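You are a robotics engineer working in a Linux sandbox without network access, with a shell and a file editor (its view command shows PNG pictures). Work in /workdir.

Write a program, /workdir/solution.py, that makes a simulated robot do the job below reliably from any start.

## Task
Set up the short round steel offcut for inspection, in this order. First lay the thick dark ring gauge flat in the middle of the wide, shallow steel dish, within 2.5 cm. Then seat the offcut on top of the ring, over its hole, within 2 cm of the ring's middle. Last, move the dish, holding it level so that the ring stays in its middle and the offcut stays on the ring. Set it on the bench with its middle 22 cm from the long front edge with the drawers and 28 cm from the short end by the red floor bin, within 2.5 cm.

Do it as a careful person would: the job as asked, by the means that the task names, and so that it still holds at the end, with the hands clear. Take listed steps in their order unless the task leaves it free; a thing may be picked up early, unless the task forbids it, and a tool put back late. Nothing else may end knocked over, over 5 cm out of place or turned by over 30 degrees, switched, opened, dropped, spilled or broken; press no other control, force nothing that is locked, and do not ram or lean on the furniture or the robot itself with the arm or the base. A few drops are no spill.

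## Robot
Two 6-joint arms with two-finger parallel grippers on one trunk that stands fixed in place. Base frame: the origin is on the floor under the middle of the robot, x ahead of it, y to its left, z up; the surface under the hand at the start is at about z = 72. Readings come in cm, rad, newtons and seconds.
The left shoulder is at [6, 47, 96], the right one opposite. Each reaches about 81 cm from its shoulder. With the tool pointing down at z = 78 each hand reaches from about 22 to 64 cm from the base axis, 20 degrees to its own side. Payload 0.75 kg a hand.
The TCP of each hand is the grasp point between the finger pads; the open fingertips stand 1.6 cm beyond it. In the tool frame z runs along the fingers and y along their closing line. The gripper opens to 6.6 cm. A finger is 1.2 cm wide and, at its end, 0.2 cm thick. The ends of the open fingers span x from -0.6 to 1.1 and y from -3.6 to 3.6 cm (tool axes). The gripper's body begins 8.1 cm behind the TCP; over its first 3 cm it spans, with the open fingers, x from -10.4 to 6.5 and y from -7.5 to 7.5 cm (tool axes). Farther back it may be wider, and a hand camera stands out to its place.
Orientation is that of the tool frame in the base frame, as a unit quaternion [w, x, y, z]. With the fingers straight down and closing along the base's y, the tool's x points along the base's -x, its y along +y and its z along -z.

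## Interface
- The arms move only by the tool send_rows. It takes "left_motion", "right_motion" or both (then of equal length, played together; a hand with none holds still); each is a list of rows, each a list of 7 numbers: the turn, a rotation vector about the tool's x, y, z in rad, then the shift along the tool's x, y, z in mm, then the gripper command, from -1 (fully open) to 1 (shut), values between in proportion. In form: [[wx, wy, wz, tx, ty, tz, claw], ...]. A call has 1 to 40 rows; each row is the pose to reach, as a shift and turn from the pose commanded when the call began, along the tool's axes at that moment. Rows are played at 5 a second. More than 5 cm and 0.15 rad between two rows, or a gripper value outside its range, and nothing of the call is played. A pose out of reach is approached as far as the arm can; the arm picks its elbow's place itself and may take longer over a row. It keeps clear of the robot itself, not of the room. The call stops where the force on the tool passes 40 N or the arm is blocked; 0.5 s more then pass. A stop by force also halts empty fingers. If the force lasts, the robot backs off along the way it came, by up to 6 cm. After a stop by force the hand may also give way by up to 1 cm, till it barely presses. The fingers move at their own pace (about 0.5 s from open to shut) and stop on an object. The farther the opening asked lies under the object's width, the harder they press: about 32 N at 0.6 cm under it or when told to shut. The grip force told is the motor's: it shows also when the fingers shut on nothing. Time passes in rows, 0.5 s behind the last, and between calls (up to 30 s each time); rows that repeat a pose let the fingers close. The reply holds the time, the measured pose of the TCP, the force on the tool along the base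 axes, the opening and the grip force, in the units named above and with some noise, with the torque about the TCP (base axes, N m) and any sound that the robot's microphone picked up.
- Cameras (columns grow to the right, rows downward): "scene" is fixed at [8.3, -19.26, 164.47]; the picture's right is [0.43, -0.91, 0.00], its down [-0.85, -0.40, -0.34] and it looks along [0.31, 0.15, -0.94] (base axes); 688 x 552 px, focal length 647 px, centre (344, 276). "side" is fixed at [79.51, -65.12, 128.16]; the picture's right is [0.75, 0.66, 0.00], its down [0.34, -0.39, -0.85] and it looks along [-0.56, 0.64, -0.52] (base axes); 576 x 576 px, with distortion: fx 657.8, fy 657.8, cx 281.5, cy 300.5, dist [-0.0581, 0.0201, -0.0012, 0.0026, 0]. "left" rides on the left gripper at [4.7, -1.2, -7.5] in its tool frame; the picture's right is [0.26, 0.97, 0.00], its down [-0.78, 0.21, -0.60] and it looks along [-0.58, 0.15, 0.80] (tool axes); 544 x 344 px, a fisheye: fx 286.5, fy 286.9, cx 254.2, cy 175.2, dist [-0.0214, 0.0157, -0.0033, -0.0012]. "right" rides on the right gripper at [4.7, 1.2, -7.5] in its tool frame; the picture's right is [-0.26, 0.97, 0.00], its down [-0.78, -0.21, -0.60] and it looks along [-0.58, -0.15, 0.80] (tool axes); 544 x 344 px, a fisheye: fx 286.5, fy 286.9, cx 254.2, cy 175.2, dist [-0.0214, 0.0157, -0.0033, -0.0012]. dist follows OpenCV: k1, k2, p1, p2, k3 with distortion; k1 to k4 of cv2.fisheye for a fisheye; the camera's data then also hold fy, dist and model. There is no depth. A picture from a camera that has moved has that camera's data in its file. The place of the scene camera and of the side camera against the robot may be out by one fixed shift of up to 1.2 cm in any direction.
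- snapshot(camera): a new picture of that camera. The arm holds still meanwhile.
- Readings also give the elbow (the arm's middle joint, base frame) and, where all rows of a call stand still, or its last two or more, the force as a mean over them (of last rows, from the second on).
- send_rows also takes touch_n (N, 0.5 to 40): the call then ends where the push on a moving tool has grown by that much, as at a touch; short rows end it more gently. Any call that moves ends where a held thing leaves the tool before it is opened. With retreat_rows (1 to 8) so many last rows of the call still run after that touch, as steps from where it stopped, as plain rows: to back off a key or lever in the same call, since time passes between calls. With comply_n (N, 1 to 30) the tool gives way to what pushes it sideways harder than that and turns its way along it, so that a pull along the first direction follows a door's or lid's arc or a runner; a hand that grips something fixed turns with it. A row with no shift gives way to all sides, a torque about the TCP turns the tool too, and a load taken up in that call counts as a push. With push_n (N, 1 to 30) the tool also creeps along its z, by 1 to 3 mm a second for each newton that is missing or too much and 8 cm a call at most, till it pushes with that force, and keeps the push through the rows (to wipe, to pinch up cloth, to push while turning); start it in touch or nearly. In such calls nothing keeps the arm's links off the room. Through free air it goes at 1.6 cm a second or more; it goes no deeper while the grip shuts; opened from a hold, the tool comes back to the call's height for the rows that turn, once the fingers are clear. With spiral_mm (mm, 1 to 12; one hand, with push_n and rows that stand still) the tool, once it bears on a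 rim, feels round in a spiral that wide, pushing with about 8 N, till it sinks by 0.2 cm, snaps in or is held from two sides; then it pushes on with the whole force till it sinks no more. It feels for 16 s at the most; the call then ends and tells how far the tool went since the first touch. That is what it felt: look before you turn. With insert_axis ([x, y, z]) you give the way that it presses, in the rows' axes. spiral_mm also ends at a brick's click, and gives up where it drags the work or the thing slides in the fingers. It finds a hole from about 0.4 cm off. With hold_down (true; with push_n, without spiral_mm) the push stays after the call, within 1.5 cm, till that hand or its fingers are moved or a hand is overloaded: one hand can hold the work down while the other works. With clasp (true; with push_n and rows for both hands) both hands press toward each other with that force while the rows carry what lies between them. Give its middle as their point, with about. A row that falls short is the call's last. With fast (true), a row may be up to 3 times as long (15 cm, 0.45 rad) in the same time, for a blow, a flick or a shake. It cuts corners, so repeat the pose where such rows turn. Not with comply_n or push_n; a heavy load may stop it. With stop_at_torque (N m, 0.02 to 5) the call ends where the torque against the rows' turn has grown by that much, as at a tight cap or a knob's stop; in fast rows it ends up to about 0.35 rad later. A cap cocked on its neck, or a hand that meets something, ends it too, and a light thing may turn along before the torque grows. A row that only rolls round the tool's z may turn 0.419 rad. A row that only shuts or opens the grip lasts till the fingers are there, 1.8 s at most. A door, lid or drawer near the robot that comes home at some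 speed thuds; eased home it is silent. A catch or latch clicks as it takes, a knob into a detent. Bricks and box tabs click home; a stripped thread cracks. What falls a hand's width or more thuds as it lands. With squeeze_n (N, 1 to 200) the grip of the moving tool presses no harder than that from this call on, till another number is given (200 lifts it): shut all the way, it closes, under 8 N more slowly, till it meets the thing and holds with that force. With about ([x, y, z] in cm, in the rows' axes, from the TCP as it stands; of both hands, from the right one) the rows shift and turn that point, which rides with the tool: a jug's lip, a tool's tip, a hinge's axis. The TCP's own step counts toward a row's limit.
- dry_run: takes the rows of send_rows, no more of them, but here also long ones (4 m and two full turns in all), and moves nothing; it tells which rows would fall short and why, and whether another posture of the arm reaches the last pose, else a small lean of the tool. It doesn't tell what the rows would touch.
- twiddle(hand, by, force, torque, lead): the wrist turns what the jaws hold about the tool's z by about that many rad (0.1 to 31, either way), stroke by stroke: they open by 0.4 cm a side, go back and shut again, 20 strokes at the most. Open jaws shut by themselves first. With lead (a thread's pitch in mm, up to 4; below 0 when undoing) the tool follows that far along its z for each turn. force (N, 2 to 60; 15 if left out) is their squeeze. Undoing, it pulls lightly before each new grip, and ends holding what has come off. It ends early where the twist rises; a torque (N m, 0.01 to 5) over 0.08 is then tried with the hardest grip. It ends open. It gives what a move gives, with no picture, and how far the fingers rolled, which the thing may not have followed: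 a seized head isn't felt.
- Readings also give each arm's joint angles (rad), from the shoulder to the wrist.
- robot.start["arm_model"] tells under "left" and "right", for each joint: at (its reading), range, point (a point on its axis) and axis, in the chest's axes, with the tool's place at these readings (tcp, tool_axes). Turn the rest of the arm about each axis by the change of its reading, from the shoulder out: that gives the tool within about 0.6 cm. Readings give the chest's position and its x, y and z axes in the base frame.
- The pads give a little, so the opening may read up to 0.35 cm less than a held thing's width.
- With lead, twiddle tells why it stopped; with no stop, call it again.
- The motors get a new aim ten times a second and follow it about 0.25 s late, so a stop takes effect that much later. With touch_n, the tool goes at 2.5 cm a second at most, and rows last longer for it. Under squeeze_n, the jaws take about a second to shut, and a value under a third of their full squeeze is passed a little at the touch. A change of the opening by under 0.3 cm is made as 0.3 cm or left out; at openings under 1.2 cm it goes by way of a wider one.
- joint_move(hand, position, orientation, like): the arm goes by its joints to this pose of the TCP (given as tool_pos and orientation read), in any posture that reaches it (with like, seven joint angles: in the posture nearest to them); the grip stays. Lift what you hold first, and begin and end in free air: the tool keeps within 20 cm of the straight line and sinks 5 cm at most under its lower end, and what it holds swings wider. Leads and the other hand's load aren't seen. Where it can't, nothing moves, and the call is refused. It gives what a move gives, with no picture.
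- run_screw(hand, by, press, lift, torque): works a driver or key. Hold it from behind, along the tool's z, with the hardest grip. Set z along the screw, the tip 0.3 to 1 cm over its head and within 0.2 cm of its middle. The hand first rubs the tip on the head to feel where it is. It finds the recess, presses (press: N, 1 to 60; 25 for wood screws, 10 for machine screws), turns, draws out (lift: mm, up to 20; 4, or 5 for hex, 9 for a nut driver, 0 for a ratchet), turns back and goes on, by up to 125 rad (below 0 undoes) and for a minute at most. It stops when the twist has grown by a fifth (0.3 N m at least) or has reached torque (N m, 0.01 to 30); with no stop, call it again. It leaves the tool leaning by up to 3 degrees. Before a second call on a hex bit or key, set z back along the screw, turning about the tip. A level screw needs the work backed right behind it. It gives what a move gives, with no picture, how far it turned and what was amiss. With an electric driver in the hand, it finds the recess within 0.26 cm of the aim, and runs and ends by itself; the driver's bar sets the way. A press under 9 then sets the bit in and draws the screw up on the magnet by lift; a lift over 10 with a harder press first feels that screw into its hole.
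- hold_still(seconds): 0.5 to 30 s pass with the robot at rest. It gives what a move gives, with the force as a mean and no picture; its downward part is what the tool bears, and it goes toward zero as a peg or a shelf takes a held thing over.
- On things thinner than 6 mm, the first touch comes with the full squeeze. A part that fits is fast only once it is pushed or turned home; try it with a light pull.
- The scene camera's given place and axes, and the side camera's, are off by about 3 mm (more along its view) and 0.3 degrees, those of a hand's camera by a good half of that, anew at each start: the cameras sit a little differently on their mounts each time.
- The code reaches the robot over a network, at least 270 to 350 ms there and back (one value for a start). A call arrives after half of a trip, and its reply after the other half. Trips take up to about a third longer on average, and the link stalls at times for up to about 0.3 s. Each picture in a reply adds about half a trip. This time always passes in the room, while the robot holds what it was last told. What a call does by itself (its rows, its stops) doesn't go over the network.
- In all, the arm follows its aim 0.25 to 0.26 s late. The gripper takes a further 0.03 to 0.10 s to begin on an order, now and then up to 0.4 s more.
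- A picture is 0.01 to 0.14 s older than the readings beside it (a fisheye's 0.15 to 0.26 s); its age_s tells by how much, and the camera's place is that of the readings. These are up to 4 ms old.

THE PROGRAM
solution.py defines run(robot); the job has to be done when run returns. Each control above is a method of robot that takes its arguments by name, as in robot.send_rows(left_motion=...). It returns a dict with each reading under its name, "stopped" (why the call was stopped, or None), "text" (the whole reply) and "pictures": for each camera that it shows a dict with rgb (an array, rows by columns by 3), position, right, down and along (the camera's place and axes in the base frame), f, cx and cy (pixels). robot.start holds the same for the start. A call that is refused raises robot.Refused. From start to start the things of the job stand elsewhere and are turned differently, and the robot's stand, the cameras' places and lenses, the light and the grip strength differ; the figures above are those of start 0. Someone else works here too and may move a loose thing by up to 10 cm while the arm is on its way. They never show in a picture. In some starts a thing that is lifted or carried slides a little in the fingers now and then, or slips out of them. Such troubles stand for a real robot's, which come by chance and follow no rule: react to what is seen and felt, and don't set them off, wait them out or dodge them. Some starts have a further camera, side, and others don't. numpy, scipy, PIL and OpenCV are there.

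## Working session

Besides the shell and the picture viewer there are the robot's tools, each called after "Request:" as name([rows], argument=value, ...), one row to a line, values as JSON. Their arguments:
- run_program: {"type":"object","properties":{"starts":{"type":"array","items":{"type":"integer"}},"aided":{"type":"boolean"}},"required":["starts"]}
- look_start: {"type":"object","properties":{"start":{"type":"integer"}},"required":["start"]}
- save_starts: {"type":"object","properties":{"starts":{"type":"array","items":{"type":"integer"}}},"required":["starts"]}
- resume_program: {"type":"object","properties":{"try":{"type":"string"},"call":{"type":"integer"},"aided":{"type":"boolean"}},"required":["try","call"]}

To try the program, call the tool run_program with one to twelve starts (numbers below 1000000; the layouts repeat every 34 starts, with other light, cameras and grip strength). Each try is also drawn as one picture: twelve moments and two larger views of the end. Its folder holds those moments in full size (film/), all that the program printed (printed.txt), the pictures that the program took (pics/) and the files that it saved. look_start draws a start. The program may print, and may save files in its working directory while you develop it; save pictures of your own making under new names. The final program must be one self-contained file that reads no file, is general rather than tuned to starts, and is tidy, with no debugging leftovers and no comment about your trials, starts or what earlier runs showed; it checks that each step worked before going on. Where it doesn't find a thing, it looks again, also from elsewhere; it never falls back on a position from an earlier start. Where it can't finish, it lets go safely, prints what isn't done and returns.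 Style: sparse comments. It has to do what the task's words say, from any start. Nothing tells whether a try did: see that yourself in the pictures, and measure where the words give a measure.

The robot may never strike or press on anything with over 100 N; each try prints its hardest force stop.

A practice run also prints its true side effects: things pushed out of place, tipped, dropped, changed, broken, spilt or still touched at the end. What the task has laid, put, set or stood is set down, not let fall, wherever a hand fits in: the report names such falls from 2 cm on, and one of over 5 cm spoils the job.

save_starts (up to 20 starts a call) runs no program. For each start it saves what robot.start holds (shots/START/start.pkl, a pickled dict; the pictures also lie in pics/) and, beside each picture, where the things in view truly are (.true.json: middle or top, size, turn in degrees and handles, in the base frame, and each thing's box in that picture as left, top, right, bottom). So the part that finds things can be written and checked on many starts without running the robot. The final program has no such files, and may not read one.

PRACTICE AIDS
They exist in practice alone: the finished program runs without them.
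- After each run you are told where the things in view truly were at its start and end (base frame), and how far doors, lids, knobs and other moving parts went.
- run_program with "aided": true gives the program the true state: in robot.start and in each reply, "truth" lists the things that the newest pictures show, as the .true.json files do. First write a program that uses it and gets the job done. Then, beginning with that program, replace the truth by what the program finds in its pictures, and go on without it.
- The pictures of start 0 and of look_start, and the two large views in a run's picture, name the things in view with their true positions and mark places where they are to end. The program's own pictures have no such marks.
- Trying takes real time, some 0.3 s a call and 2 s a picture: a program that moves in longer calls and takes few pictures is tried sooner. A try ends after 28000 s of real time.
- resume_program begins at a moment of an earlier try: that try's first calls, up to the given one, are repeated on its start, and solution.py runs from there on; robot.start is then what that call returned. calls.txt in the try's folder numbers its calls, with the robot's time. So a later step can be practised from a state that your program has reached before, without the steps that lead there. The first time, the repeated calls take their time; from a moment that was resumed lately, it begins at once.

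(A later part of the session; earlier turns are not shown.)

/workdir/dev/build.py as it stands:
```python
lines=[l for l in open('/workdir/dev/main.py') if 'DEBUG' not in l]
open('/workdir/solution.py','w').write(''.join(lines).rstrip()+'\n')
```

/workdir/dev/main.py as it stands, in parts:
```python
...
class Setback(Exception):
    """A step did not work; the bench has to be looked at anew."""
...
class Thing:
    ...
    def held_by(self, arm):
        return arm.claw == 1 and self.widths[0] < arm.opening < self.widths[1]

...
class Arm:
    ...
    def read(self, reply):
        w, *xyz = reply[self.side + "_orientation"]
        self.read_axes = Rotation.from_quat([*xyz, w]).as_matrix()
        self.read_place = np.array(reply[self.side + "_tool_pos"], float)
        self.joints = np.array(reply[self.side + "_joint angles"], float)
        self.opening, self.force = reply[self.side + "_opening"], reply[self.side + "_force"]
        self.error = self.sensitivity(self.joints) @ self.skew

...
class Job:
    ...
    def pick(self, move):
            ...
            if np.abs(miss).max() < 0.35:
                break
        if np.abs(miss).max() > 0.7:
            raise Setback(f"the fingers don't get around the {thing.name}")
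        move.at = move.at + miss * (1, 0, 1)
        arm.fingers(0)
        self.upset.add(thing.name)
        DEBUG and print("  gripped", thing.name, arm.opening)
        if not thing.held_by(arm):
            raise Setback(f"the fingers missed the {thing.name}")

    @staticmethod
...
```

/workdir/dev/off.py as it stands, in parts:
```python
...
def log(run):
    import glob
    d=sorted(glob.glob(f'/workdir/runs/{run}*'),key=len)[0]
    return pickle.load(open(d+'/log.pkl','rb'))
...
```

Request:
run_program(starts=[36,37,42,43,47,51,60], aided=true)

```text
start 36: the program ran to its end; ended at 347 s after 165 calls; force stops 0; side effects: none; picture: runs/035_start36/film.png
truly, at the start (base frame, cm): thread ring gauge middle [29.3, -3.1, 73.2], turned 93.0 degrees; steel parts dish middle [31.0, -26.5, 74.1], turned 89.0 degrees; steel offcut middle [37.5, -10.1, 72.7], turned 112.0 degrees; outfeed switch middle [71.6, -34.0, 79.7], turned to 0.0 degrees (shut 0.0, open 60.0); green start button middle [71.6, -41.0, 79.1], slid to -0.0 (shut 0.0, open 0.4); black stop button middle [71.6, -47.5, 79.1], slid to -0.0 (shut 0.0, open 0.4); infeed switch middle [71.6, -27.0, 79.7], turned to 0.0 degrees (shut 0.0, open 60.0); bolt middle [49.5, -2.0, 72.9], turned 180.0 degrees; blue reset button middle [71.6, -54.0, 79.1], slid to -0.0 (shut 0.0, open 0.4); red emergency stop middle [73.0, -61.3, 80.9], slid to 0.0 (shut 0.0, open 0.6); left bench drawer middle [42.5, -10.0, 60.3], slid to 0.0 (shut 0.0, open 38.0); work lamp switch middle [81.5, -34.0, 79.7], turned to 60.0 degrees (shut 0.0, open 60.0); white jog dies button middle [81.5, -41.0, 79.1], slid to -0.0 (shut 0.0, open 0.4)
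truly, at the end (base frame, cm): thread ring gauge middle [46.3, 12.6, 74.6], turned 117.0 degrees; steel parts dish middle [46.0, 12.2, 74.1], turned 91.0 degrees; steel offcut middle [46.2, 11.7, 76.5], turned 116.0 degrees
truly, parts that move: outfeed switch turns from 0 (shut) to 60 (open) degrees: 0 at the start, 0 to 0 on the way, 0 at the end; green start button slides from 0 (shut) to 4 (open) mm: -0 at the start, -0 to -0 on the way, -0 at the end; black stop button slides from 0 (shut) to 4 (open) mm: -0 at the start, -0 to -0 on the way, -0 at the end; infeed switch turns from 0 (shut) to 60 (open) degrees: 0 at the start, 0 to 0 on the way, 0 at the end; blue reset button slides from 0 (shut) to 4 (open) mm: -0 at the start, -0 to -0 on the way, -0 at the end; red emergency stop slides from 0 (shut) to 6 (open) mm: 0 at the start, 0 to 0 on the way, 0 at the end; left bench drawer slides from 0 (shut) to 380 (open) mm: 0 at the start, 0 to 0 on the way, 0 at the end; work lamp switch turns from 0 (shut) to 60 (open) degrees: 60 at the start, 60 to 60 on the way, 60 at the end
Setback: the right arm stopped in row 7 (right hand): the held thing left the tool; the commanded pose is now the measured one.
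flipped [ 36.  -8.   0. 135.  15.  34. -15.]
flipped [  36.   -8.    0.  135. -164.  -33.  165.]
unflip [  36.   -8.    0.  135. -164.  -33.  165.] -> [ 43. -17.   0. 134.  -0.  36.   1.] [ 29. -25.  95.]
course [[30.0, -27.0], [34.0, -17.0], [35.0, -8.0], [35.0, 2.0]] [0 0 0 0]
course [[35.0, 1.0], [40.0, 7.0], [45.0, 12.0]] [0 0 0]
flipped [  41.   -8.    0.  135.  164.  -33. -165.]
unflip [  41.   -8.    0.  135.  164.  -33. -165.] -> [ 37. -17.   0. 134.   0.  36.  -1.] [31. 28. 95.]
Done.
RESULT ring 0.5 offcut 0.9 tilt 0 goal 0.2 most dish tilt 5

start 37: the program ran to its end; ended at 304 s after 144 calls; force stops 0; side effects: none; picture: runs/035_start37/film.png
truly, at the start (base frame, cm): thread ring gauge middle [49.4, -12.6, 73.2], turned -176.0 degrees; steel parts dish middle [31.3, -28.2, 74.1], turned -89.0 degrees; steel offcut middle [31.8, -2.1, 72.7], turned 62.0 degrees; steel bench top top [59.0, -60.0, 72.0], turned -180.0 degrees; bolt middle [52.3, -2.0, 72.9], turned 180.0 degrees; outfeed switch middle [71.6, -34.0, 79.7], turned to 0.0 degrees (shut 0.0, open 60.0); green start button middle [71.6, -41.0, 79.1], slid to -0.0 (shut 0.0, open 0.4); infeed switch middle [71.6, -27.0, 79.7], turned to 0.0 degrees (shut 0.0, open 60.0); black stop button middle [71.6, -47.5, 79.1], slid to -0.0 (shut 0.0, open 0.4); blue reset button middle [71.6, -54.0, 79.1], slid to -0.0 (shut 0.0, open 0.4); left bench drawer middle [42.5, -10.0, 60.3], slid to 0.0 (shut 0.0, open 38.0); work lamp switch middle [81.5, -34.0, 79.7], turned to 60.0 degrees (shut 0.0, open 60.0); white jog dies button middle [81.5, -41.0, 79.1], slid to -0.0 (shut 0.0, open 0.4); coolant pump switch middle [81.5, -27.0, 79.7], turned to 60.0 degrees (shut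 0.0, open 60.0); grey jog pusher button middle [81.5, -47.5, 79.1], slid to -0.0 (shut 0.0, open 0.4); yellow zero button middle [81.5, -54.0, 79.1], slid to -0.0 (shut 0.0, open 0.4)
truly, at the end (base frame, cm): thread ring gauge middle [46.9, 12.2, 74.6], turned -164.0 degrees; steel parts dish middle [46.5, 11.9, 74.1], turned -78.0 degrees; steel offcut middle [47.1, 11.5, 76.5], turned 57.0 degrees; steel bench top top [59.0, -60.0, 72.0], turned -180.0 degrees; black stop button middle [71.6, -47.5, 79.1], slid to -0.0 (shut 0.0, open 0.4); green start button middle [71.6, -41.0, 79.1], slid to -0.0 (shut 0.0, open 0.4)
truly, parts that move: outfeed switch turns from 0 (shut) to 60 (open) degrees: 0 at the start, 0 to 0 on the way, 0 at the end; green start button slides from 0 (shut) to 4 (open) mm: -0 at the start, -0 to -0 on the way, -0 at the end; infeed switch turns from 0 (shut) to 60 (open) degrees: 0 at the start, 0 to 0 on the way, 0 at the end; black stop button slides from 0 (shut) to 4 (open) mm: -0 at the start, -0 to -0 on the way, -0 at the end; blue reset button slides from 0 (shut) to 4 (open) mm: -0 at the start, -0 to -0 on the way, -0 at the end; left bench drawer slides from 0 (shut) to 380 (open) mm: 0 at the start, 0 to 0 on the way, 0 at the end; work lamp switch turns from 0 (shut) to 60 (open) degrees: 60 at the start, 60 to 60 on the way, 60 at the end; white jog dies button slides from 0 (shut) to 4 (open) mm: -0 at the start, -0 to -0 on the way, -0 at the end
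flipped [ 33.  -8.   0. 135.  15.  34. -15.]
flipped [  33.   -8.    0.  135. -165.  -33.  165.]
unflip [  33.   -8.    0.  135. -165.  -33.  165.] -> [ 41. -17.   0. 134.  -0.  36.  -0.] [ 30. -23.  95.]
course [[31.0, -27.0], [35.0, -15.0], [37.0, -4.0], [36.0, 8.0]] [0 0 0 0]
course [[36.0, 8.0], [46.0, 13.0]] [0 0]
flipped [  37.   -8.    0.  135.  165.  -33. -165.]
unflip [  37.   -8.    0.  135.  165.  -33. -165.] -> [ 30. -17.   0. 134.   0.  36.  -0.] [35. 32. 95.]
Done.
RESULT ring 0.5 offcut 0.7 tilt 0 goal 0.5 most dish tilt 3

start 42: the program ran to its end; ended at 304 s after 141 calls; force stops 0; side effects: none; picture: runs/035_start42/film.png
truly, at the start (base frame, cm): thread ring gauge middle [36.0, 8.7, 73.2], turned -54.0 degrees; steel parts dish middle [31.7, -11.9, 74.1], turned 6.0 degrees; steel offcut middle [24.3, 4.6, 72.7], turned 89.0 degrees; bolt middle [54.0, 6.2, 72.9], turned 180.0 degrees; bronze drive nut middle [71.0, 12.0, 74.0], turned -140.0 degrees; bronze drive nut middle [70.0, 3.0, 74.0], turned -160.0 degrees; left bench drawer middle [37.5, -5.0, 60.3], slid to 0.0 (shut 0.0, open 38.0); infeed switch middle [66.6, -22.0, 79.7], turned to 0.0 degrees (shut 0.0, open 60.0); bronze drive nut middle [71.0, -5.0, 74.0], turned 180.0 degrees; outfeed switch middle [66.6, -29.0, 79.7], turned to 0.0 degrees (shut 0.0, open 60.0); oil can middle [76.0, 36.0, 81.3], turned -172.0 degrees
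truly, at the end (base frame, cm): thread ring gauge middle [41.3, 17.3, 74.6], turned -50.0 degrees; steel parts dish middle [41.0, 16.9, 74.1], turned 10.0 degrees; steel offcut middle [41.3, 16.8, 76.5], turned 167.0 degrees; steel bench top top [54.0, -55.0, 72.0], turned 180.0 degrees; red emergency stop middle [68.0, -56.3, 80.9], slid to 0.0 (shut 0.0, open 0.6); blue reset button middle [66.6, -49.0, 79.1], slid to -0.0 (shut 0.0, open 0.4); black stop button middle [66.6, -42.5, 79.1], slid to -0.0 (shut 0.0, open 0.4)
truly, parts that move: left bench drawer slides from 0 (shut) to 380 (open) mm: 0 at the start, 0 to 0 on the way, 0 at the end; infeed switch turns from 0 (shut) to 60 (open) degrees: 0 at the start, 0 to 0 on the way, 0 at the end; outfeed switch turns from 0 (shut) to 60 (open) degrees: 0 at the start, 0 to 0 on the way, 0 at the end; black stop button slides from 0 (shut) to 4 (open) mm: -0 at the start, -0 to -0 on the way, -0 at the end; green start button slides from 0 (shut) to 4 (open) mm: -0 at the start, -0 to -0 on the way, -0 at the end; coolant pump switch turns from 0 (shut) to 60 (open) degrees: 60 at the start, 60 to 60 on the way, 60 at the end; work lamp switch turns from 0 (shut) to 60 (open) degrees: 60 at the start, 60 to 60 on the way, 60 at the end; red emergency stop slides from 0 (shut) to 6 (open) mm: 0 at the start, 0 to 0 on the way, 0 at the end
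flipped [ 50.  -8.   0. 134.  15.  33. -15.]
flipped [  50.   -8.    0.  135. -164.  -33.  165.]
unflip [  50.   -8.    0.  135. -164.  -33.  165.] -> [ 56. -17.   0. 134.  -0.  36.   0.] [ 24. -19.  95.]
course [[31.0, -10.0], [31.0, -1.0], [31.0, 8.0]] [0 0 0]
course [[31.0, 7.0], [36.0, 13.0], [41.0, 18.0]] [0 0 0]
flipped [  34.   -8.    0.  135.  164.  -33. -165.]
unflip [  34.   -8.    0.  135.  164.  -33. -165.] -> [ 27. -17.   0. 134.   1.  36.  -1.] [34. 33. 95.]
Done.
RESULT ring 0.5 offcut 0.5 tilt 0 goal 0.1 most dish tilt 4

start 43: the program ran to its end; ended at 313 s after 145 calls; force stops 0; side effects: none; picture: runs/035_start43/film.png
truly, at the start (base frame, cm): thread ring gauge middle [49.4, -3.5, 73.2], turned -52.0 degrees; steel parts dish middle [40.6, -42.3, 74.1], turned -49.0 degrees; steel offcut middle [36.5, -27.4, 72.7], turned 86.0 degrees; steel bench top top [59.0, -60.0, 72.0], turned -180.0 degrees; green start button middle [71.6, -41.0, 79.1], slid to -0.0 (shut 0.0, open 0.4); black stop button middle [71.6, -47.5, 79.1], slid to -0.0 (shut 0.0, open 0.4); outfeed switch middle [71.6, -34.0, 79.7], turned to 0.0 degrees (shut 0.0, open 60.0); blue reset button middle [71.6, -54.0, 79.1], slid to -0.0 (shut 0.0, open 0.4); infeed switch middle [71.6, -27.0, 79.7], turned to 0.0 degrees (shut 0.0, open 60.0); red emergency stop middle [73.0, -61.3, 80.9], slid to 0.0 (shut 0.0, open 0.6)
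truly, at the end (base frame, cm): thread ring gauge middle [46.4, 12.8, 74.6], turned -48.0 degrees; steel parts dish middle [46.6, 12.1, 74.1], turned -41.0 degrees; steel offcut middle [46.4, 12.0, 76.5], turned 77.0 degrees; steel bench top top [59.0, -60.0, 72.0], turned -180.0 degrees; red emergency stop middle [73.0, -61.3, 80.9], slid to 0.0 (shut 0.0, open 0.6); blue reset button middle [71.6, -54.0, 79.1], slid to -0.0 (shut 0.0, open 0.4); black stop button middle [71.6, -47.5, 79.1], slid to -0.0 (shut 0.0, open 0.4); green start button middle [71.6, -41.0, 79.1], slid to -0.0 (shut 0.0, open 0.4)
truly, parts that move: green start button slides from 0 (shut) to 4 (open) mm: -0 at the start, -0 to -0 on the way, -0 at the end; black stop button slides from 0 (shut) to 4 (open) mm: -0 at the start, -0 to -0 on the way, -0 at the end; outfeed switch turns from 0 (shut) to 60 (open) degrees: 0 at the start, 0 to 0 on the way, 0 at the end; blue reset button slides from 0 (shut) to 4 (open) mm: -0 at the start, -0 to -0 on the way, -0 at the end; infeed switch turns from 0 (shut) to 60 (open) degrees: 0 at the start, 0 to 0 on the way, 0 at the end; red emergency stop slides from 0 (shut) to 6 (open) mm: 0 at the start, 0 to 0 on the way, 0 at the end; left bench drawer slides from 0 (shut) to 380 (open) mm: 0 at the start, 0 to 0 on the way, 0 at the end; coolant pump switch turns from 0 (shut) to 60 (open) degrees: 60 at the start, 60 to 60 on the way, 60 at the end
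flipped [ -1.  -8.   0. 136.  15.  34. -15.]
flipped [  -0.   -8.    0.  136. -164.  -33.  164.]
unflip [  -0.   -8.    0.  136. -164.  -33.  164.] -> [  4. -17.   0. 134.   0.  36.  -1.] [ 37. -46.  95.]
course [[40.0, -43.0], [39.0, -33.0], [38.0, -22.0], [37.0, -12.0], [36.0, -2.0], [35.0, 8.0]] [0 0 0 0 0 0]
course [[34.0, 8.0], [45.0, 11.0]] [0 0]
flipped [  38.   -8.    0.  135.  164.  -33. -164.]
unflip [  38.   -8.    0.  135.  164.  -33. -164.] -> [ 35. -17.   0. 134.   1.  36.  -1.] [31. 28. 95.]
Done.
RESULT ring 0.7 offcut 0.8 tilt 0 goal 0.6 most dish tilt 4

start 47: the program ran to its end; ended at 353 s after 171 calls; force stops 0; side effects: none; picture: runs/035_start47/film.png
truly, at the start (base frame, cm): thread ring gauge middle [48.8, -4.2, 73.2], turned -50.0 degrees; steel parts dish middle [57.8, -31.6, 74.1], turned 16.0 degrees; steel offcut middle [51.8, 2.4, 72.7], turned 132.0 degrees; outfeed switch middle [71.6, -34.0, 79.7], turned to 0.0 degrees (shut 0.0, open 60.0); green start button middle [71.6, -41.0, 79.1], slid to -0.0 (shut 0.0, open 0.4); infeed switch middle [71.6, -27.0, 79.7], turned to 0.0 degrees (shut 0.0, open 60.0); black stop button middle [71.6, -47.5, 79.1], slid to -0.0 (shut 0.0, open 0.4); blue reset button middle [71.6, -54.0, 79.1], slid to -0.0 (shut 0.0, open 0.4); left bench drawer middle [42.5, -10.0, 60.3], slid to 0.0 (shut 0.0, open 38.0); red emergency stop middle [73.0, -61.3, 80.9], slid to 0.0 (shut 0.0, open 0.6); work lamp switch middle [81.5, -34.0, 79.7], turned to 60.0 degrees (shut 0.0, open 60.0); white jog dies button middle [81.5, -41.0, 79.1], slid to -0.0 (shut 0.0, open 0.4); coolant pump switch middle [81.5, -27.0, 79.7], turned to 60.0 degrees (shut 0.0, open 60.0)
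truly, at the end (base frame, cm): thread ring gauge middle [46.2, 11.9, 74.6], turned -86.0 degrees; steel parts dish middle [46.1, 12.0, 74.1], turned 13.0 degrees; steel offcut middle [45.6, 11.6, 76.5], turned 87.0 degrees; steel bench top top [59.0, -60.0, 72.0], turned 180.0 degrees; blue reset button middle [71.6, -54.0, 79.1], slid to -0.0 (shut 0.0, open 0.4); red emergency stop middle [73.0, -61.3, 80.9], slid to 0.0 (shut 0.0, open 0.6); black stop button middle [71.6, -47.5, 79.1], slid to -0.0 (shut 0.0, open 0.4); green start button middle [71.6, -41.0, 79.1], slid to -0.0 (shut 0.0, open 0.4)
truly, parts that move: outfeed switch turns from 0 (shut) to 60 (open) degrees: 0 at the start, 0 to 0 on the way, 0 at the end; green start button slides from 0 (shut) to 4 (open) mm: -0 at the start, -0 to -0 on the way, -0 at the end; infeed switch turns from 0 (shut) to 60 (open) degrees: 0 at the start, 0 to 0 on the way, 0 at the end; black stop button slides from 0 (shut) to 4 (open) mm: -0 at the start, -0 to -0 on the way, -0 at the end; blue reset button slides from 0 (shut) to 4 (open) mm: -0 at the start, -0 to -0 on the way, -0 at the end; left bench drawer slides from 0 (shut) to 380 (open) mm: 0 at the start, 0 to 0 on the way, 0 at the end; red emergency stop slides from 0 (shut) to 6 (open) mm: 0 at the start, 0 to 0 on the way, 0 at the end; work lamp switch turns from 0 (shut) to 60 (open) degrees: 60 at the start, 60 to 60 on the way, 60 at the end
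flipped [ 10.  -8.   0. 135.  15.  34. -14.]
flipped [  10.   -8.    0.  136. -165.  -33.  165.]
unflip [  10.   -8.    0.  136. -165.  -33.  165.] -> [ 15. -17.   0. 134.   0.  36.   0.] [ 39. -39.  95.]
flipped [  63.   -8.    0.  135.  165.  -33. -165.]
unflip [  63.   -8.    0.  135.  165.  -33. -165.] -> [ 58. -17.   0. 134.   1.  36.  -1.] [24. 19. 95.]
course [[59.0, -32.0], [54.0, -22.0], [48.0, -12.0], [43.0, -2.0], [37.0, 8.0]] [0 0 0 0 0]
course [[37.0, 8.0], [47.0, 11.0]] [0 0]
Done.
RESULT ring 0.1 offcut 0.7 tilt 0 goal 0.1 most dish tilt 3

start 51: the program ran to its end; ended at 242 s after 117 calls; force stops 0; side effects: none; picture: runs/035_start51/film.png
truly, at the start (base frame, cm): thread ring gauge middle [44.5, -8.3, 73.2], turned -12.0 degrees; steel parts dish middle [56.2, -25.1, 74.1], turned 103.0 degrees; steel offcut middle [29.7, -12.7, 72.7], turned -42.0 degrees; bolt middle [59.0, 2.3, 72.9], turned 180.0 degrees; infeed switch middle [71.6, -32.0, 79.7], turned to 0.0 degrees (shut 0.0, open 60.0); outfeed switch middle [71.6, -39.0, 79.7], turned to 0.0 degrees (shut 0.0, open 60.0); green start button middle [71.6, -46.0, 79.1], slid to -0.0 (shut 0.0, open 0.4)
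truly, at the end (base frame, cm): thread ring gauge middle [46.2, 7.4, 74.6], turned -24.0 degrees; steel parts dish middle [46.0, 7.0, 74.1], turned 109.0 degrees; steel offcut middle [45.7, 6.8, 76.5], turned -41.0 degrees; steel bench top top [59.0, -65.0, 72.0], turned 180.0 degrees; green start button middle [71.6, -46.0, 79.1], slid to -0.0 (shut 0.0, open 0.4); outfeed switch middle [71.6, -39.0, 79.7], turned to 0.0 degrees (shut 0.0, open 60.0)
truly, parts that move: infeed switch turns from 0 (shut) to 60 (open) degrees: 0 at the start, 0 to 0 on the way, 0 at the end; outfeed switch turns from 0 (shut) to 60 (open) degrees: 0 at the start, 0 to 0 on the way, 0 at the end; green start button slides from 0 (shut) to 4 (open) mm: -0 at the start, -0 to -0 on the way, -0 at the end; black stop button slides from 0 (shut) to 4 (open) mm: -0 at the start, -0 to -0 on the way, -0 at the end; left bench drawer slides from 0 (shut) to 380 (open) mm: 0 at the start, 0 to 0 on the way, 0 at the end; coolant pump switch turns from 0 (shut) to 60 (open) degrees: 60 at the start, 60 to 60 on the way, 60 at the end; work lamp switch turns from 0 (shut) to 60 (open) degrees: 60 at the start, 60 to 60 on the way, 60 at the end; main switch turns from 0 (shut) to 60 (open) degrees: 60 at the start, 60 to 60 on the way, 60 at the end
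flipped [ 19.  -8.   0. 135.  15.  34. -15.]
flipped [  19.   -8.    0.  135. -164.  -33.  164.]
unflip [  19.   -8.    0.  135. -164.  -33.  164.] -> [ 24. -17.   0. 134.  -0.  36.   0.] [ 35. -34.  95.]
course [[55.0, -26.0], [46.0, -17.0], [43.0, -6.0], [45.0, 6.0]] [0 0 0 0]
Done.
RESULT ring 0.4 offcut 0.8 tilt 0 goal 0.0 most dish tilt 6

start 60: the program ran to its end; ended at 296 s after 148 calls; force stops 0; side effects: none; picture: runs/035_start60/film.png
truly, at the start (base frame, cm): thread ring gauge middle [30.0, -15.1, 73.2], turned -86.0 degrees; steel parts dish middle [36.3, -28.4, 74.1], turned -16.0 degrees; steel offcut middle [28.5, -7.1, 72.7], turned 2.0 degrees; steel bench top top [49.0, -60.0, 72.0], turned 180.0 degrees; outfeed switch middle [61.6, -34.0, 79.7], turned to 0.0 degrees (shut 0.0, open 60.0); green start button middle [61.6, -41.0, 79.1], slid to -0.0 (shut 0.0, open 0.4); infeed switch middle [61.6, -27.0, 79.7], turned to 0.0 degrees (shut 0.0, open 60.0); black stop button middle [61.6, -47.5, 79.1], slid to -0.0 (shut 0.0, open 0.4); blue reset button middle [61.6, -54.0, 79.1], slid to -0.0 (shut 0.0, open 0.4); bolt middle [49.0, -8.4, 72.9], turned 180.0 degrees; work lamp switch middle [71.5, -34.0, 79.7], turned to 60.0 degrees (shut 0.0, open 60.0); white jog dies button middle [71.5, -41.0, 79.1], slid to -0.0 (shut 0.0, open 0.4); red emergency stop middle [63.0, -61.3, 80.9], slid to 0.0 (shut 0.0, open 0.6); coolant pump switch middle [71.5, -27.0, 79.7], turned to 60.0 degrees (shut 0.0, open 60.0); grey jog pusher button middle [71.5, -47.5, 79.1], slid to -0.0 (shut 0.0, open 0.4); yellow zero button middle [71.5, -54.0, 79.1], slid to -0.0 (shut 0.0, open 0.4)
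truly, at the end (base frame, cm): thread ring gauge middle [37.1, 11.8, 74.6], turned -33.0 degrees; steel parts dish middle [36.6, 11.3, 74.1], turned -21.0 degrees; steel offcut middle [37.1, 11.7, 76.5], turned -18.0 degrees; steel bench top top [49.0, -60.0, 72.0], turned 180.0 degrees; outfeed switch middle [61.6, -34.0, 79.7], turned to 0.0 degrees (shut 0.0, open 60.0)
truly, parts that move: outfeed switch turns from 0 (shut) to 60 (open) degrees: 0 at the start, 0 to 0 on the way, 0 at the end; green start button slides from 0 (shut) to 4 (open) mm: -0 at the start, -0 to -0 on the way, -0 at the end; infeed switch turns from 0 (shut) to 60 (open) degrees: 0 at the start, 0 to 0 on the way, 0 at the end; black stop button slides from 0 (shut) to 4 (open) mm: -0 at the start, -0 to -0 on the way, -0 at the end; blue reset button slides from 0 (shut) to 4 (open) mm: -0 at the start, -0 to -0 on the way, -0 at the end; work lamp switch turns from 0 (shut) to 60 (open) degrees: 60 at the start, 60 to 60 on the way, 60 at the end; white jog dies button slides from 0 (shut) to 4 (open) mm: -0 at the start, -0 to -0 on the way, -0 at the end; red emergency stop slides from 0 (shut) to 6 (open) mm: 0 at the start, 0 to 0 on the way, 0 at the end
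Setback: the ring is not where it was.
flipped [ 25.  -8.   0. 135.  14.  34. -14.]
flipped [  25.   -8.    0.  135. -164.  -33.  165.]
unflip [  25.   -8.    0.  135. -164.  -33.  165.] -> [ 28. -17.   0. 134.   0.  36.  -0.] [ 36. -32.  95.]
course [[37.0, -29.0], [37.0, -19.0], [37.0, -9.0], [37.0, 1.0], [37.0, 11.0]] [0 0 0 0 0]
Setback: the dish has shifted in the fingers.
course [[37.0, -28.0], [37.0, -18.0], [37.0, -9.0], [37.0, 1.0], [37.0, 11.0]] [0 0 0 0 0]
Done.
RESULT ring 0.7 offcut 0.1 tilt 6 goal 0.9 most dish tilt 4
```

```bash
cd /workdir/dev; python3 - <<'E'
import off,numpy as np,glob
for d in sorted(glob.glob('/workdir/runs/035*')):
    run=d.split('/')[-1]; L=off.log(run); n=0; rows=[]
    for name,kw,o in L:
        if name in('start','look','follow'): continue
        n+=1
        if name=='send_rows':
            side='left' if 'left_motion' in kw else 'right'
            j=np.degrees(o[side+'_joint angles']); rows.append((round(j[5]),round(j[4]),n,side,max(map(abs,o[side+'_force']))))
    print(run,sorted(rows)[:2],'Fmax',max(r[4] for r in rows))
E
grep -h '^route' ../runs/035_*/dbg.txt | grep dish; grep -v 'find\|reg \|news' ../runs/035_start60/dbg.txt | grep -B16 -A8 'Setback: the dish' | cut -c1-200
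```

```text
035_start36 [(21, 32, 144, 'left', 15.8), (21, 32, 145, 'left', 16.2)] Fmax 18.6
035_start37 [(19, 3, 37, 'right', 8.4), (19, 3, 39, 'right', 3.8)] Fmax 20.8
035_start42 [(13, 8, 36, 'right', 8.2), (13, 8, 38, 'right', 8.2)] Fmax 23.8
035_start43 [(16, 58, 42, 'right', 6.9), (16, 58, 44, 'right', 4.0)] Fmax 21.2
035_start47 [(17, 12, 126, 'right', 11.8), (17, 16, 127, 'right', 5.0)] Fmax 23.2
035_start51 [(9, 32, 98, 'right', 19.0), (10, 39, 99, 'right', 17.3)] Fmax 22.4
035_start60 [(20, 45, 107, 'right', 6.7), (20, 46, 104, 'right', 6.4)] Fmax 23.3
route right dish [ 30. -27.  72.] [35.  8. 72.] [[0, 0, 18], [0, 0, 18]] 9.0
route right dish [ 30. -27.  72.] [35.  2. 72.] [[15, 0, 18], [15, 0, 18]] 7.0
route left dish [35.  1. 72.] [45. 12. 72.] [[15, 0, -18], [15, 0, -18]] 1.0
route right dish [ 31. -27.  72.] [42.  8. 72.] [[0, 0, 18], [-30, 0, 18]] 8.6
route right dish [ 31. -27.  72.] [36.  8. 72.] [[0, 0, 18], [0, 0, 18]] 7.0
route left dish [36.  8. 72.] [46. 13. 72.] [[0, 0, -18], [0, 0, -18]] 0.4
route right dish [ 31. -10.  72.] [37.  8. 72.] [[0, 0, 18], [0, 0, 18]] 5.8
route right dish [ 31. -10.  72.] [31.  8. 72.] [[15, 0, 18], [15, 0, 18]] 5.3
route left dish [31.  8. 72.] [41. 18. 72.] [[-15, 0, -18], [-15, 0, -18]] 0.3
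route right dish [ 39. -43.  72.] [35.  8. 72.] [[-15, 0, 18], [-15, 0, 18]] 9.8
route right dish [ 39. -43.  72.] [35.  8. 72.] [[-15, 0, 18], [-15, 0, 18]] 6.1
route left dish [34.  8. 72.] [45. 11. 72.] [[-15, 0, -18], [-15, 0, -18]] 0.4
route right dish [ 59. -32.  72.] [37.  8. 72.] [[-45, 0, 18], [-45, 0, 18]] 7.2
route right dish [ 59. -32.  72.] [43.  8. 72.] [[-45, 0, 18], [-45, 0, 18]] 8.0
route right dish [ 59. -32.  72.] [37.  8. 72.] [[-45, 0, 18], [-45, 0, 18]] 7.2
route left dish [37.  8. 72.] [47. 11. 72.] [[-15, 0, -18], [-15, 0, -18]] 0.4
route right dish [ 55. -26.  72.] [45.  6. 72.] [[-45, 0, 18], [-45, 0, 18]] 4.5
route right dish [ 55. -26.  72.] [45.  6. 72.] [[-45, 0, 18], [-45, 0, 18]] 4.5
route right dish [ 37. -29.  72.] [37. 11. 72.] [[-15, 0, 18], [-15, 0, 18]] 2.4
route right dish [ 37. -29.  72.] [37. 11. 72.] [[-15, 0, 18], [-15, 0, 18]] 1.2
route right dish [ 37. -28.  72.] [37. 11. 72.] [[0, 0, 18], [-15, 0, 18]] 1.2
  [96 right] {'gauge': ([36.6, -28.3, 74.6], 0), 'dish': ([36.2, -28.5, 74.1], 0), 'offcut': ([36.7, -28.8, 76.5], 0)}
course [[37.0, -29.0], [37.0, -19.0], [37.0, -9.0], [37.0, 1.0], [37.0, 11.0]] [0 0 0 0 0]
  go right [ 37.  -28.7  73.4] [-15.   0.  22.] miss [-0.06 -0.11 -0.14] [ 0.1 -0.4 -0.1]
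  [98 right] {'gauge': ([36.5, -28.2, 74.6], 1), 'dish': ([36.1, -28.5, 74.1], 1), 'offcut': ([36.6, -28.7, 76.5], 1)}
    droop [ 9.  0. -2.] 0.69 640 0.29
  go right [ 37.  -28.7  73.4] [-15.   0.  27.] miss [-0.23  0.   -0.1 ] [ 0.3  0.  -0.2]
  [100 right] {'gauge': ([36.6, -28.1, 74.8], 3), 'dish': ([36.2, -28.4, 74.3], 3), 'offcut': ([36.7, -28.4, 76.7], 3)}
    droop [17.  0. -2.] 0.55 640 0.43
  go right [ 36.7 -28.7  72.6] [-15.   0.  27.] miss [ 0.15 -0.08  0.09] [ 0.1  0.2 -0. ]
  go right [ 37.1 -28.7  72.1] [-15.   0.  18.] miss [ 0.16 -0.14  0.5 ] [0.5 0.6 0.5]
  down [ 0.13 -0.11  0.58]
  down [0.25 0.01 0.59]
  down [0.27 0.01 0.58]
  [106 right] {'gauge': ([36.8, -27.9, 74.6], 0), 'dish': ([36.4, -28.1, 74.1], 0), 'offcut': ([36.9, -28.3, 76.5], 0)}
  go right [ 34.9 -37.   81. ] [-15.   0.  18.] miss [-0.03  0.05  0.74] [0.3 0.5 1. ]
  [109 right] 
Setback: the dish has shifted in the fingers.
  go right [ 34.4 -38.7  87. ] [-14.   1.  19.] miss [0.13 0.01 0.1 ] [-0.   0.3  0.1]
  go right [ 36. -61.  96.] [-25.   0.   0.] miss [-0.04  0.15 -0.33] [ 0.1 -0.6  0.5]
  [112 scene] 
 survey {'dish': [37.1, -28.4, 72.0], 'ring': [37.5, -28.1, 73.4], 'offcut': [37.5, -28.5, 75.9]}
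route right dish [ 37. -28.  72.] [37. 11. 72.] [[0, 0, 18], [-15, 0, 18]] 1.2
  go right [ 37.1 -38.7  87. ] [ 0.  0. 18.] miss [ 0.08 -0.14 -0.12] [ 0.2  0.3 -0.8]
  go right [ 37.1 -28.4  72. ] [ 0.  0. 18.] miss [-0.03 -0.09 -0.02] [-0.5 -0.1  0. ]
  [115 right] 
```

```bash
cd /workdir/dev; python3 - <<'E'
s=open('main.py').read()
def rep(x,y):
    global s
    assert s.count(x)==1,(x,s.count(x)); s=s.replace(x,y)
rep('''        if not thing.held_by(arm):
            raise Setback(f"the fingers missed the {thing.name}")''','''        if not thing.held_by(arm):
            self.refuted.append((thing, move.source))
            raise Setback(f"the fingers missed the {thing.name}")''')
open('main.py','w').write(s)
E
python3 build.py; cd ..; awk 'length>120{print FILENAME": "FNR": "length}' solution.py; python3 -m pyflakes solution.py 2>&1 | head; python3 - <<'E'
import ast,re,collections
src=open('/workdir/solution.py').read(); t=ast.parse(src)
names=collections.Counter(re.findall(r'[A-Za-z_]\w*',src))
print([n for n,c in names.items() if c==1 and re.search(r'(def |class |^|, |self\.)'+n+r'\b(\(| =|,)',src,re.M)][:60])
E
diff dev/final_v7.py solution.py | grep '^>' | cut -c3-
```

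```text
python3.13: No module named pyflakes
['run']
FULL_OPENING, WRIST_BACK, WRIST_REACH, ARM_LENGTH = 6.6, 20.0, 58.0, 60.6
LANDING_LIFT, TIPPED_LIFT, DISH_LIFT, DISH_HOP = 0.6, 0.6, 1.4, 1.1
ROUNDS, SEARCHES, RETRIES = 32, 3, 12
def level(heading):
    return np.array([np.cos(heading), np.sin(heading), 0.0])


    if not view.fisheye:  # from close by, the dish's wall may look darker than the ring
        fit *= np.clip(0.7 + 2 * (sheet.mean(sheet.grey, 3.2, 4) - sheet.mean(sheet.grey, 1.7, 2.4)), 0, 1)
    found = [(*trace(view, xy, z, RING_R, 0), score) for xy, score in sheet.peaks(fit, pad, 3)]
def lying_candidates(radius, length, axis, view, low, high, foot):
    """A round thing on its side with its axis at this heading, by its outline and the streaks of light along it."""
    pad, z = radius + 2, foot + radius
    way, above = np.exp(1j * axis), view.place[2] - z
    # Complex numbers in the thing's own axes; 'shear' is how far a point seems to shift for each cm of height.
    shear = (complex(*sheet.origin - view.place[:2]) + sheet.step * (rows + 1j * columns)) / way / above
    def surface(along, around):
        rise = radius * np.cos(around)
        return (along * length + 1j * radius * np.sin(around) + rise * shear) / (1 - rise / above)

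    facing, flank = -np.arctan(shear.imag), np.arccos(radius / above / np.hypot(1, shear.imag))
    sides = fit([(surface(x, facing + side * flank), 1) for x in np.linspace(-0.4, 0.4, 5) for side in (1, -1)])
    streaks = fit([(surface(x, facing + t), 1) for x in (-0.2, 0, 0.2) for t in (-0.5, -0.25, 0.25, 0.5)])
    rims = [(end, t + np.pi * (end * shear.real < -length / above / 4))
            for end in (0.5, -0.5) for t in np.linspace(-0.9, 0.9, 5)]
    ends = fit([(surface(end, t), surface(end, t + 0.01) - surface(end, t - 0.01)) for end, t in rims])
def tilted_ring_candidates(axis, view, low, high, foot):
    """The ring on its edge or leaning, facing this way from the wall of the dish that stands amid the area."""
    dish, way = np.r_[(low + high) / 2, foot], level(axis)
    out, tilts = (-4.75, (35, 45)) if foot > BENCH_Z else (9.8, (50, 60))
    middle = dish + out * way + 2.6 * UP
    found = lying_candidates(RING_R, RING_H, axis, view, low, high, foot)
    for tilt in np.radians(tilts):
        levelled = view.moved(np.r_[tilt * np.cross(way, UP), 0, 0, 0], middle)
        found += ring_candidates(levelled, middle[:2] - 0.8, middle[:2] + 0.8, middle[2] - RING_H / 2)
    return [(xy, score) for xy, score in found if out * (xy - dish[:2]) @ way[:2] > 0]


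    axis: float = None  # heading of its axis, if it is not upright
    tippings: tuple = ()  # ways to right it, in degrees: the fingers' lean before and after, and their side lean after
    def like(self, other):
        return (self.name, self.height) == (other.name, other.height)

LYING = [Thing("offcut", partial(lying_candidates, LYING_R, CUT_H, axis), radius=1.25, height=2 * LYING_R, gap=3.6,
               widths=(1.0, 2.7), tips=0.3, faint=0.45, axis=axis, tippings=((-30, 20, 0), (20, -30, 0)))
         for axis in HEADING_STEP * np.arange(12)]
TILTED = [replace(RING, candidates=partial(tilted_ring_candidates, axis), radius=2.8, height=2 * RING_R, tips=1.7,
                  axis=axis, tippings=((-25, 15, 0), (-5, 35, 0), (15, -25, 0)))
          for axis in HEADING_STEP * np.arange(24)]
BY_FACES = dict(gap=4.4, widths=(2.0, 2.9), tips=3.0, tippings=[(a, a, b) for a in (-15, 0, 15) for b in (38, -38)])
BESIDE_DISH = replace(DISH, seat=0.0, room=19.0)
        reach, radius = np.linalg.norm(wrist), np.hypot(*wrist[:2])
        if reach > WRIST_REACH or radius < 19 or room < 0.8:
        fingers = complex(*R[:2, 2]) / complex(*wrist[:2]) * radius
        forearm = np.arctan2(wrist[2], radius) - np.arccos(reach / ARM_LENGTH)
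        bend = forearm - np.arctan2(R[2, 2], fingers.real) + 0.7 * abs(fingers.imag)  # a straight wrist may flip over
                + 130 * max(0.26 - bend, 0) ** 2 + 0.3 * abs(angles[0] - self.bearing(tcp)))
            self.unflip()
    def unflip(self):
        """Turns the wrist back if it has flipped over."""
        if abs(self.joints[4]) > 2:
            bearing = self.bearing(self.point())
            place = self.shoulder + 33 * level(bearing)
            x, y, z, w = Rotation.from_matrix(orientation((bearing, 0.5, 0))).as_quat()
            with suppress(self.robot.Refused):
                self.read(self.robot.joint_move(hand=self.side, position=place.tolist(), orientation=[w, x, y, z],
                                                like=[bearing, 0, 0, 2.2, 0, 0.6, 0]))
            self.slack[:] = 0

        self.upset, self.seated = set(), False  # what may have tipped over; whether the offcut was put on the ring
        if "ring" in self.upset and not view.fisheye:
            ways[1] += [(kind, holder, 0.48) for kind in TILTED for holder in (DISH, BESIDE_DISH)]
        if "offcut" in self.upset and view.fisheye:
                refuted = [place for other, place in self.refuted if other.like(kind) and not view.fisheye]
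            arm = min(self.arms, key=lambda arm: apart(arm.shoulder, aim))
            self.make_room(arm)
                self.refuted.clear()
            grips = [(0, 0, side, side) for side in (WALL_SLOPE, -WALL_SLOPE)]
            grips = np.radians([(before, after, 0, side) for before, after, side in thing.tippings])
            grips = [(lean, lean, 0, 0) for lean in np.radians(range(-30, 31, 5))]
        for take_lean, put_lean, side, put_side in grips:
            puts, put_costs = self.headings(arm, thing, target, put_lean, put_side, at, obstacles, False)
            if tipping:
                askew = takes - thing.axis - (put_side != 0) * np.pi / 2
                face_down = (thing.name == "ring") * np.cos(askew) * (put_lean - take_lean) < 0
                take_costs[face_down | (np.abs(np.sin(askew)) > 0.1)] = np.inf
            take, put = (takes[i], take_lean, side), (puts[j], put_lean, put_side)
        """The move that tips a thing onto its face on the open bench, or first takes it there."""
        outward = source - self.places["dish"]
        if thing in TILTED and abs(level(thing.axis) @ outward) < 0.82 * np.hypot(*outward[:2]):
            thing = replace(thing, **BY_FACES)  # the dish's wall may be in the way beside it
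        moves = [self.plan(arm, thing, source, stop + TIPPED_LIFT * UP, obstacles, True) for arm, stop in ways]
        cramped = source[2] > BENCH_Z or obstacles.query(source[:2])[0] < 5 or min(move.cost for move in moves) > 12
        if thing in LYING and cramped:
            moves = [self.plan(arm, thing, source, stop, obstacles) for arm, stop in ways]
    def make_room(self, arm):
        self.arms[1 - self.arms.index(arm)].park()

            close = view.place[2] < move.source[2] + 14
            misleading = thing.axis is not None and (close or thing.name == "ring")
                self.refuted.append((thing, move.source))
        self.make_room(arm)
        self.upset.add(thing.name)
            self.refuted.append((thing, move.source))
        if from_dish.max() < DISH.room:
            legs = [(xy, max(start[2], place[2]) - BENCH_Z + 1.0) for xy in (start, place)]
        elif not len(near):
    def course(self, move, start):
        """Places and headings for the dish. It swerves round what lies in its way, or else goes a little higher."""
        count, obstacles = int(apart(start, move.target) / 12) + 2, self.obstacles(DISH)
        line, headings = np.linspace(start, move.target, count), np.linspace(move.take[0], move.put[0], count)
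        swerves = np.outer((0, -2, 2, -4, 4, -6, 6), np.cross(UP, move.target - start) / apart(start, move.target))
        stations = line.copy()
        for k in range(1, count - 1):
            costs = [self.crowding(obstacles, DISH, line[k - 1] + swerve, line[k + 1] + swerve)
                     + 0.2 * move.arm.strain(line[k] + swerve, (headings[k], 0, move.take[2]), move.at)
                     + 0.2 * np.linalg.norm(swerve) for swerve in swerves]
            stations[k] += swerves[np.argmin(costs)]
        crowded = [self.crowding(obstacles, DISH, a, b) > 2.2 for a, b in zip(stations, stations[1:])]
        hops = np.r_[False, crowded] | np.r_[crowded, False]
        return zip(stations + np.outer(DISH_LIFT + hops * DISH_HOP, UP), headings)

            for place, heading in self.course(move, start):
                if thing.name == "offcut":
                    self.seated = holder is BEDDED_RING
                self.upset.discard("ring")
        if not near(ring, dish, 1.8) or self.kinds["ring"] in TILTED:
```

```bash
cd /workdir/dev; cp main.py main_v8.py; cp ../solution.py final_v8.py; cat exp_d.py; grep -h RESULT ../runs/026*/dbg.txt
```

```text
def experiment(R):
    import zlib
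    seed = zlib.crc32(R.start['pictures']['scene']['rgb'].tobytes()); rnd = np.random.default_rng(seed)
    aim, calls = Job.aim, []
    def aim2(self, move, holder):
        target = aim(self, move, holder)
        if holder is BEDDED_RING:
            calls.append(1)
            if len(calls) == 1:
                a = rnd.uniform(0, 6.28); print('mis-seat', round(np.degrees(a)))
                target = np.r_[self.places['ring'][:2] + 2.95 * np.array([np.cos(a), np.sin(a)]), target[2]]
                move.arm.go(target + 0.8 * UP, None, move.at, pace=0.8, within=0.15)
        return target
    Job.aim = aim2
    if TRUTH_FED:
        note, jobs, init = R.note, [], Job.__init__
        def note2(o):
            for t in o.get('truth', []):
                if t['name'].endswith('offcut'): R.cut = t
            return note(o)
        R.note = note2
        def init2(self, r): init(self, r); jobs.append(self)
        Job.__init__ = init2
        def cands(axis, view, low, high, foot):
            t = R.cut; job = jobs[0]
            if t['tilt'] < 60 or abs(np.sin(axis - np.radians(t['yaw'] + 90))) > np.sin(np.radians(7.6)) or abs(t['centre'][2] - 1 - foot) > 0.6: return []
            if 'ring' in job.places: R.shift = job.places['ring'][:2] - R.T['gauge'][0][:2]
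            xy = np.array(t['centre'][:2]) + R.shift
            return [(xy, 0.9)] if (xy > low).all() and (xy < high).all() else []
        LYING[:] = [replace(k, candidates=partial(cands, k.axis)) for k in LYING]
    adv = Job.advance
    def advance(self):
        if self.goal is None: self.overview(); self.goal = np.array([40.0, 9, 72])
        if len(calls) > 1: return False
        return adv(self)
    Job.advance = advance
    _run(R)
TRUTH_FED = False
RESULT ring 0.9 offcut 1.0 tilt 0 goal 43.9 most dish tilt 0
RESULT ring 0.3 offcut 0.6 tilt 0 goal 52.1 most dish tilt 0
RESULT ring 0.6 offcut 0.8 tilt 0 goal 45.8 most dish tilt 0
RESULT ring 0.2 offcut 0.8 tilt 0 goal 60.0 most dish tilt 0
```

```bash
cd /workdir/dev; cat main.py tail.py exp_d.py > ../solution.py
```

```text
(no output)
```

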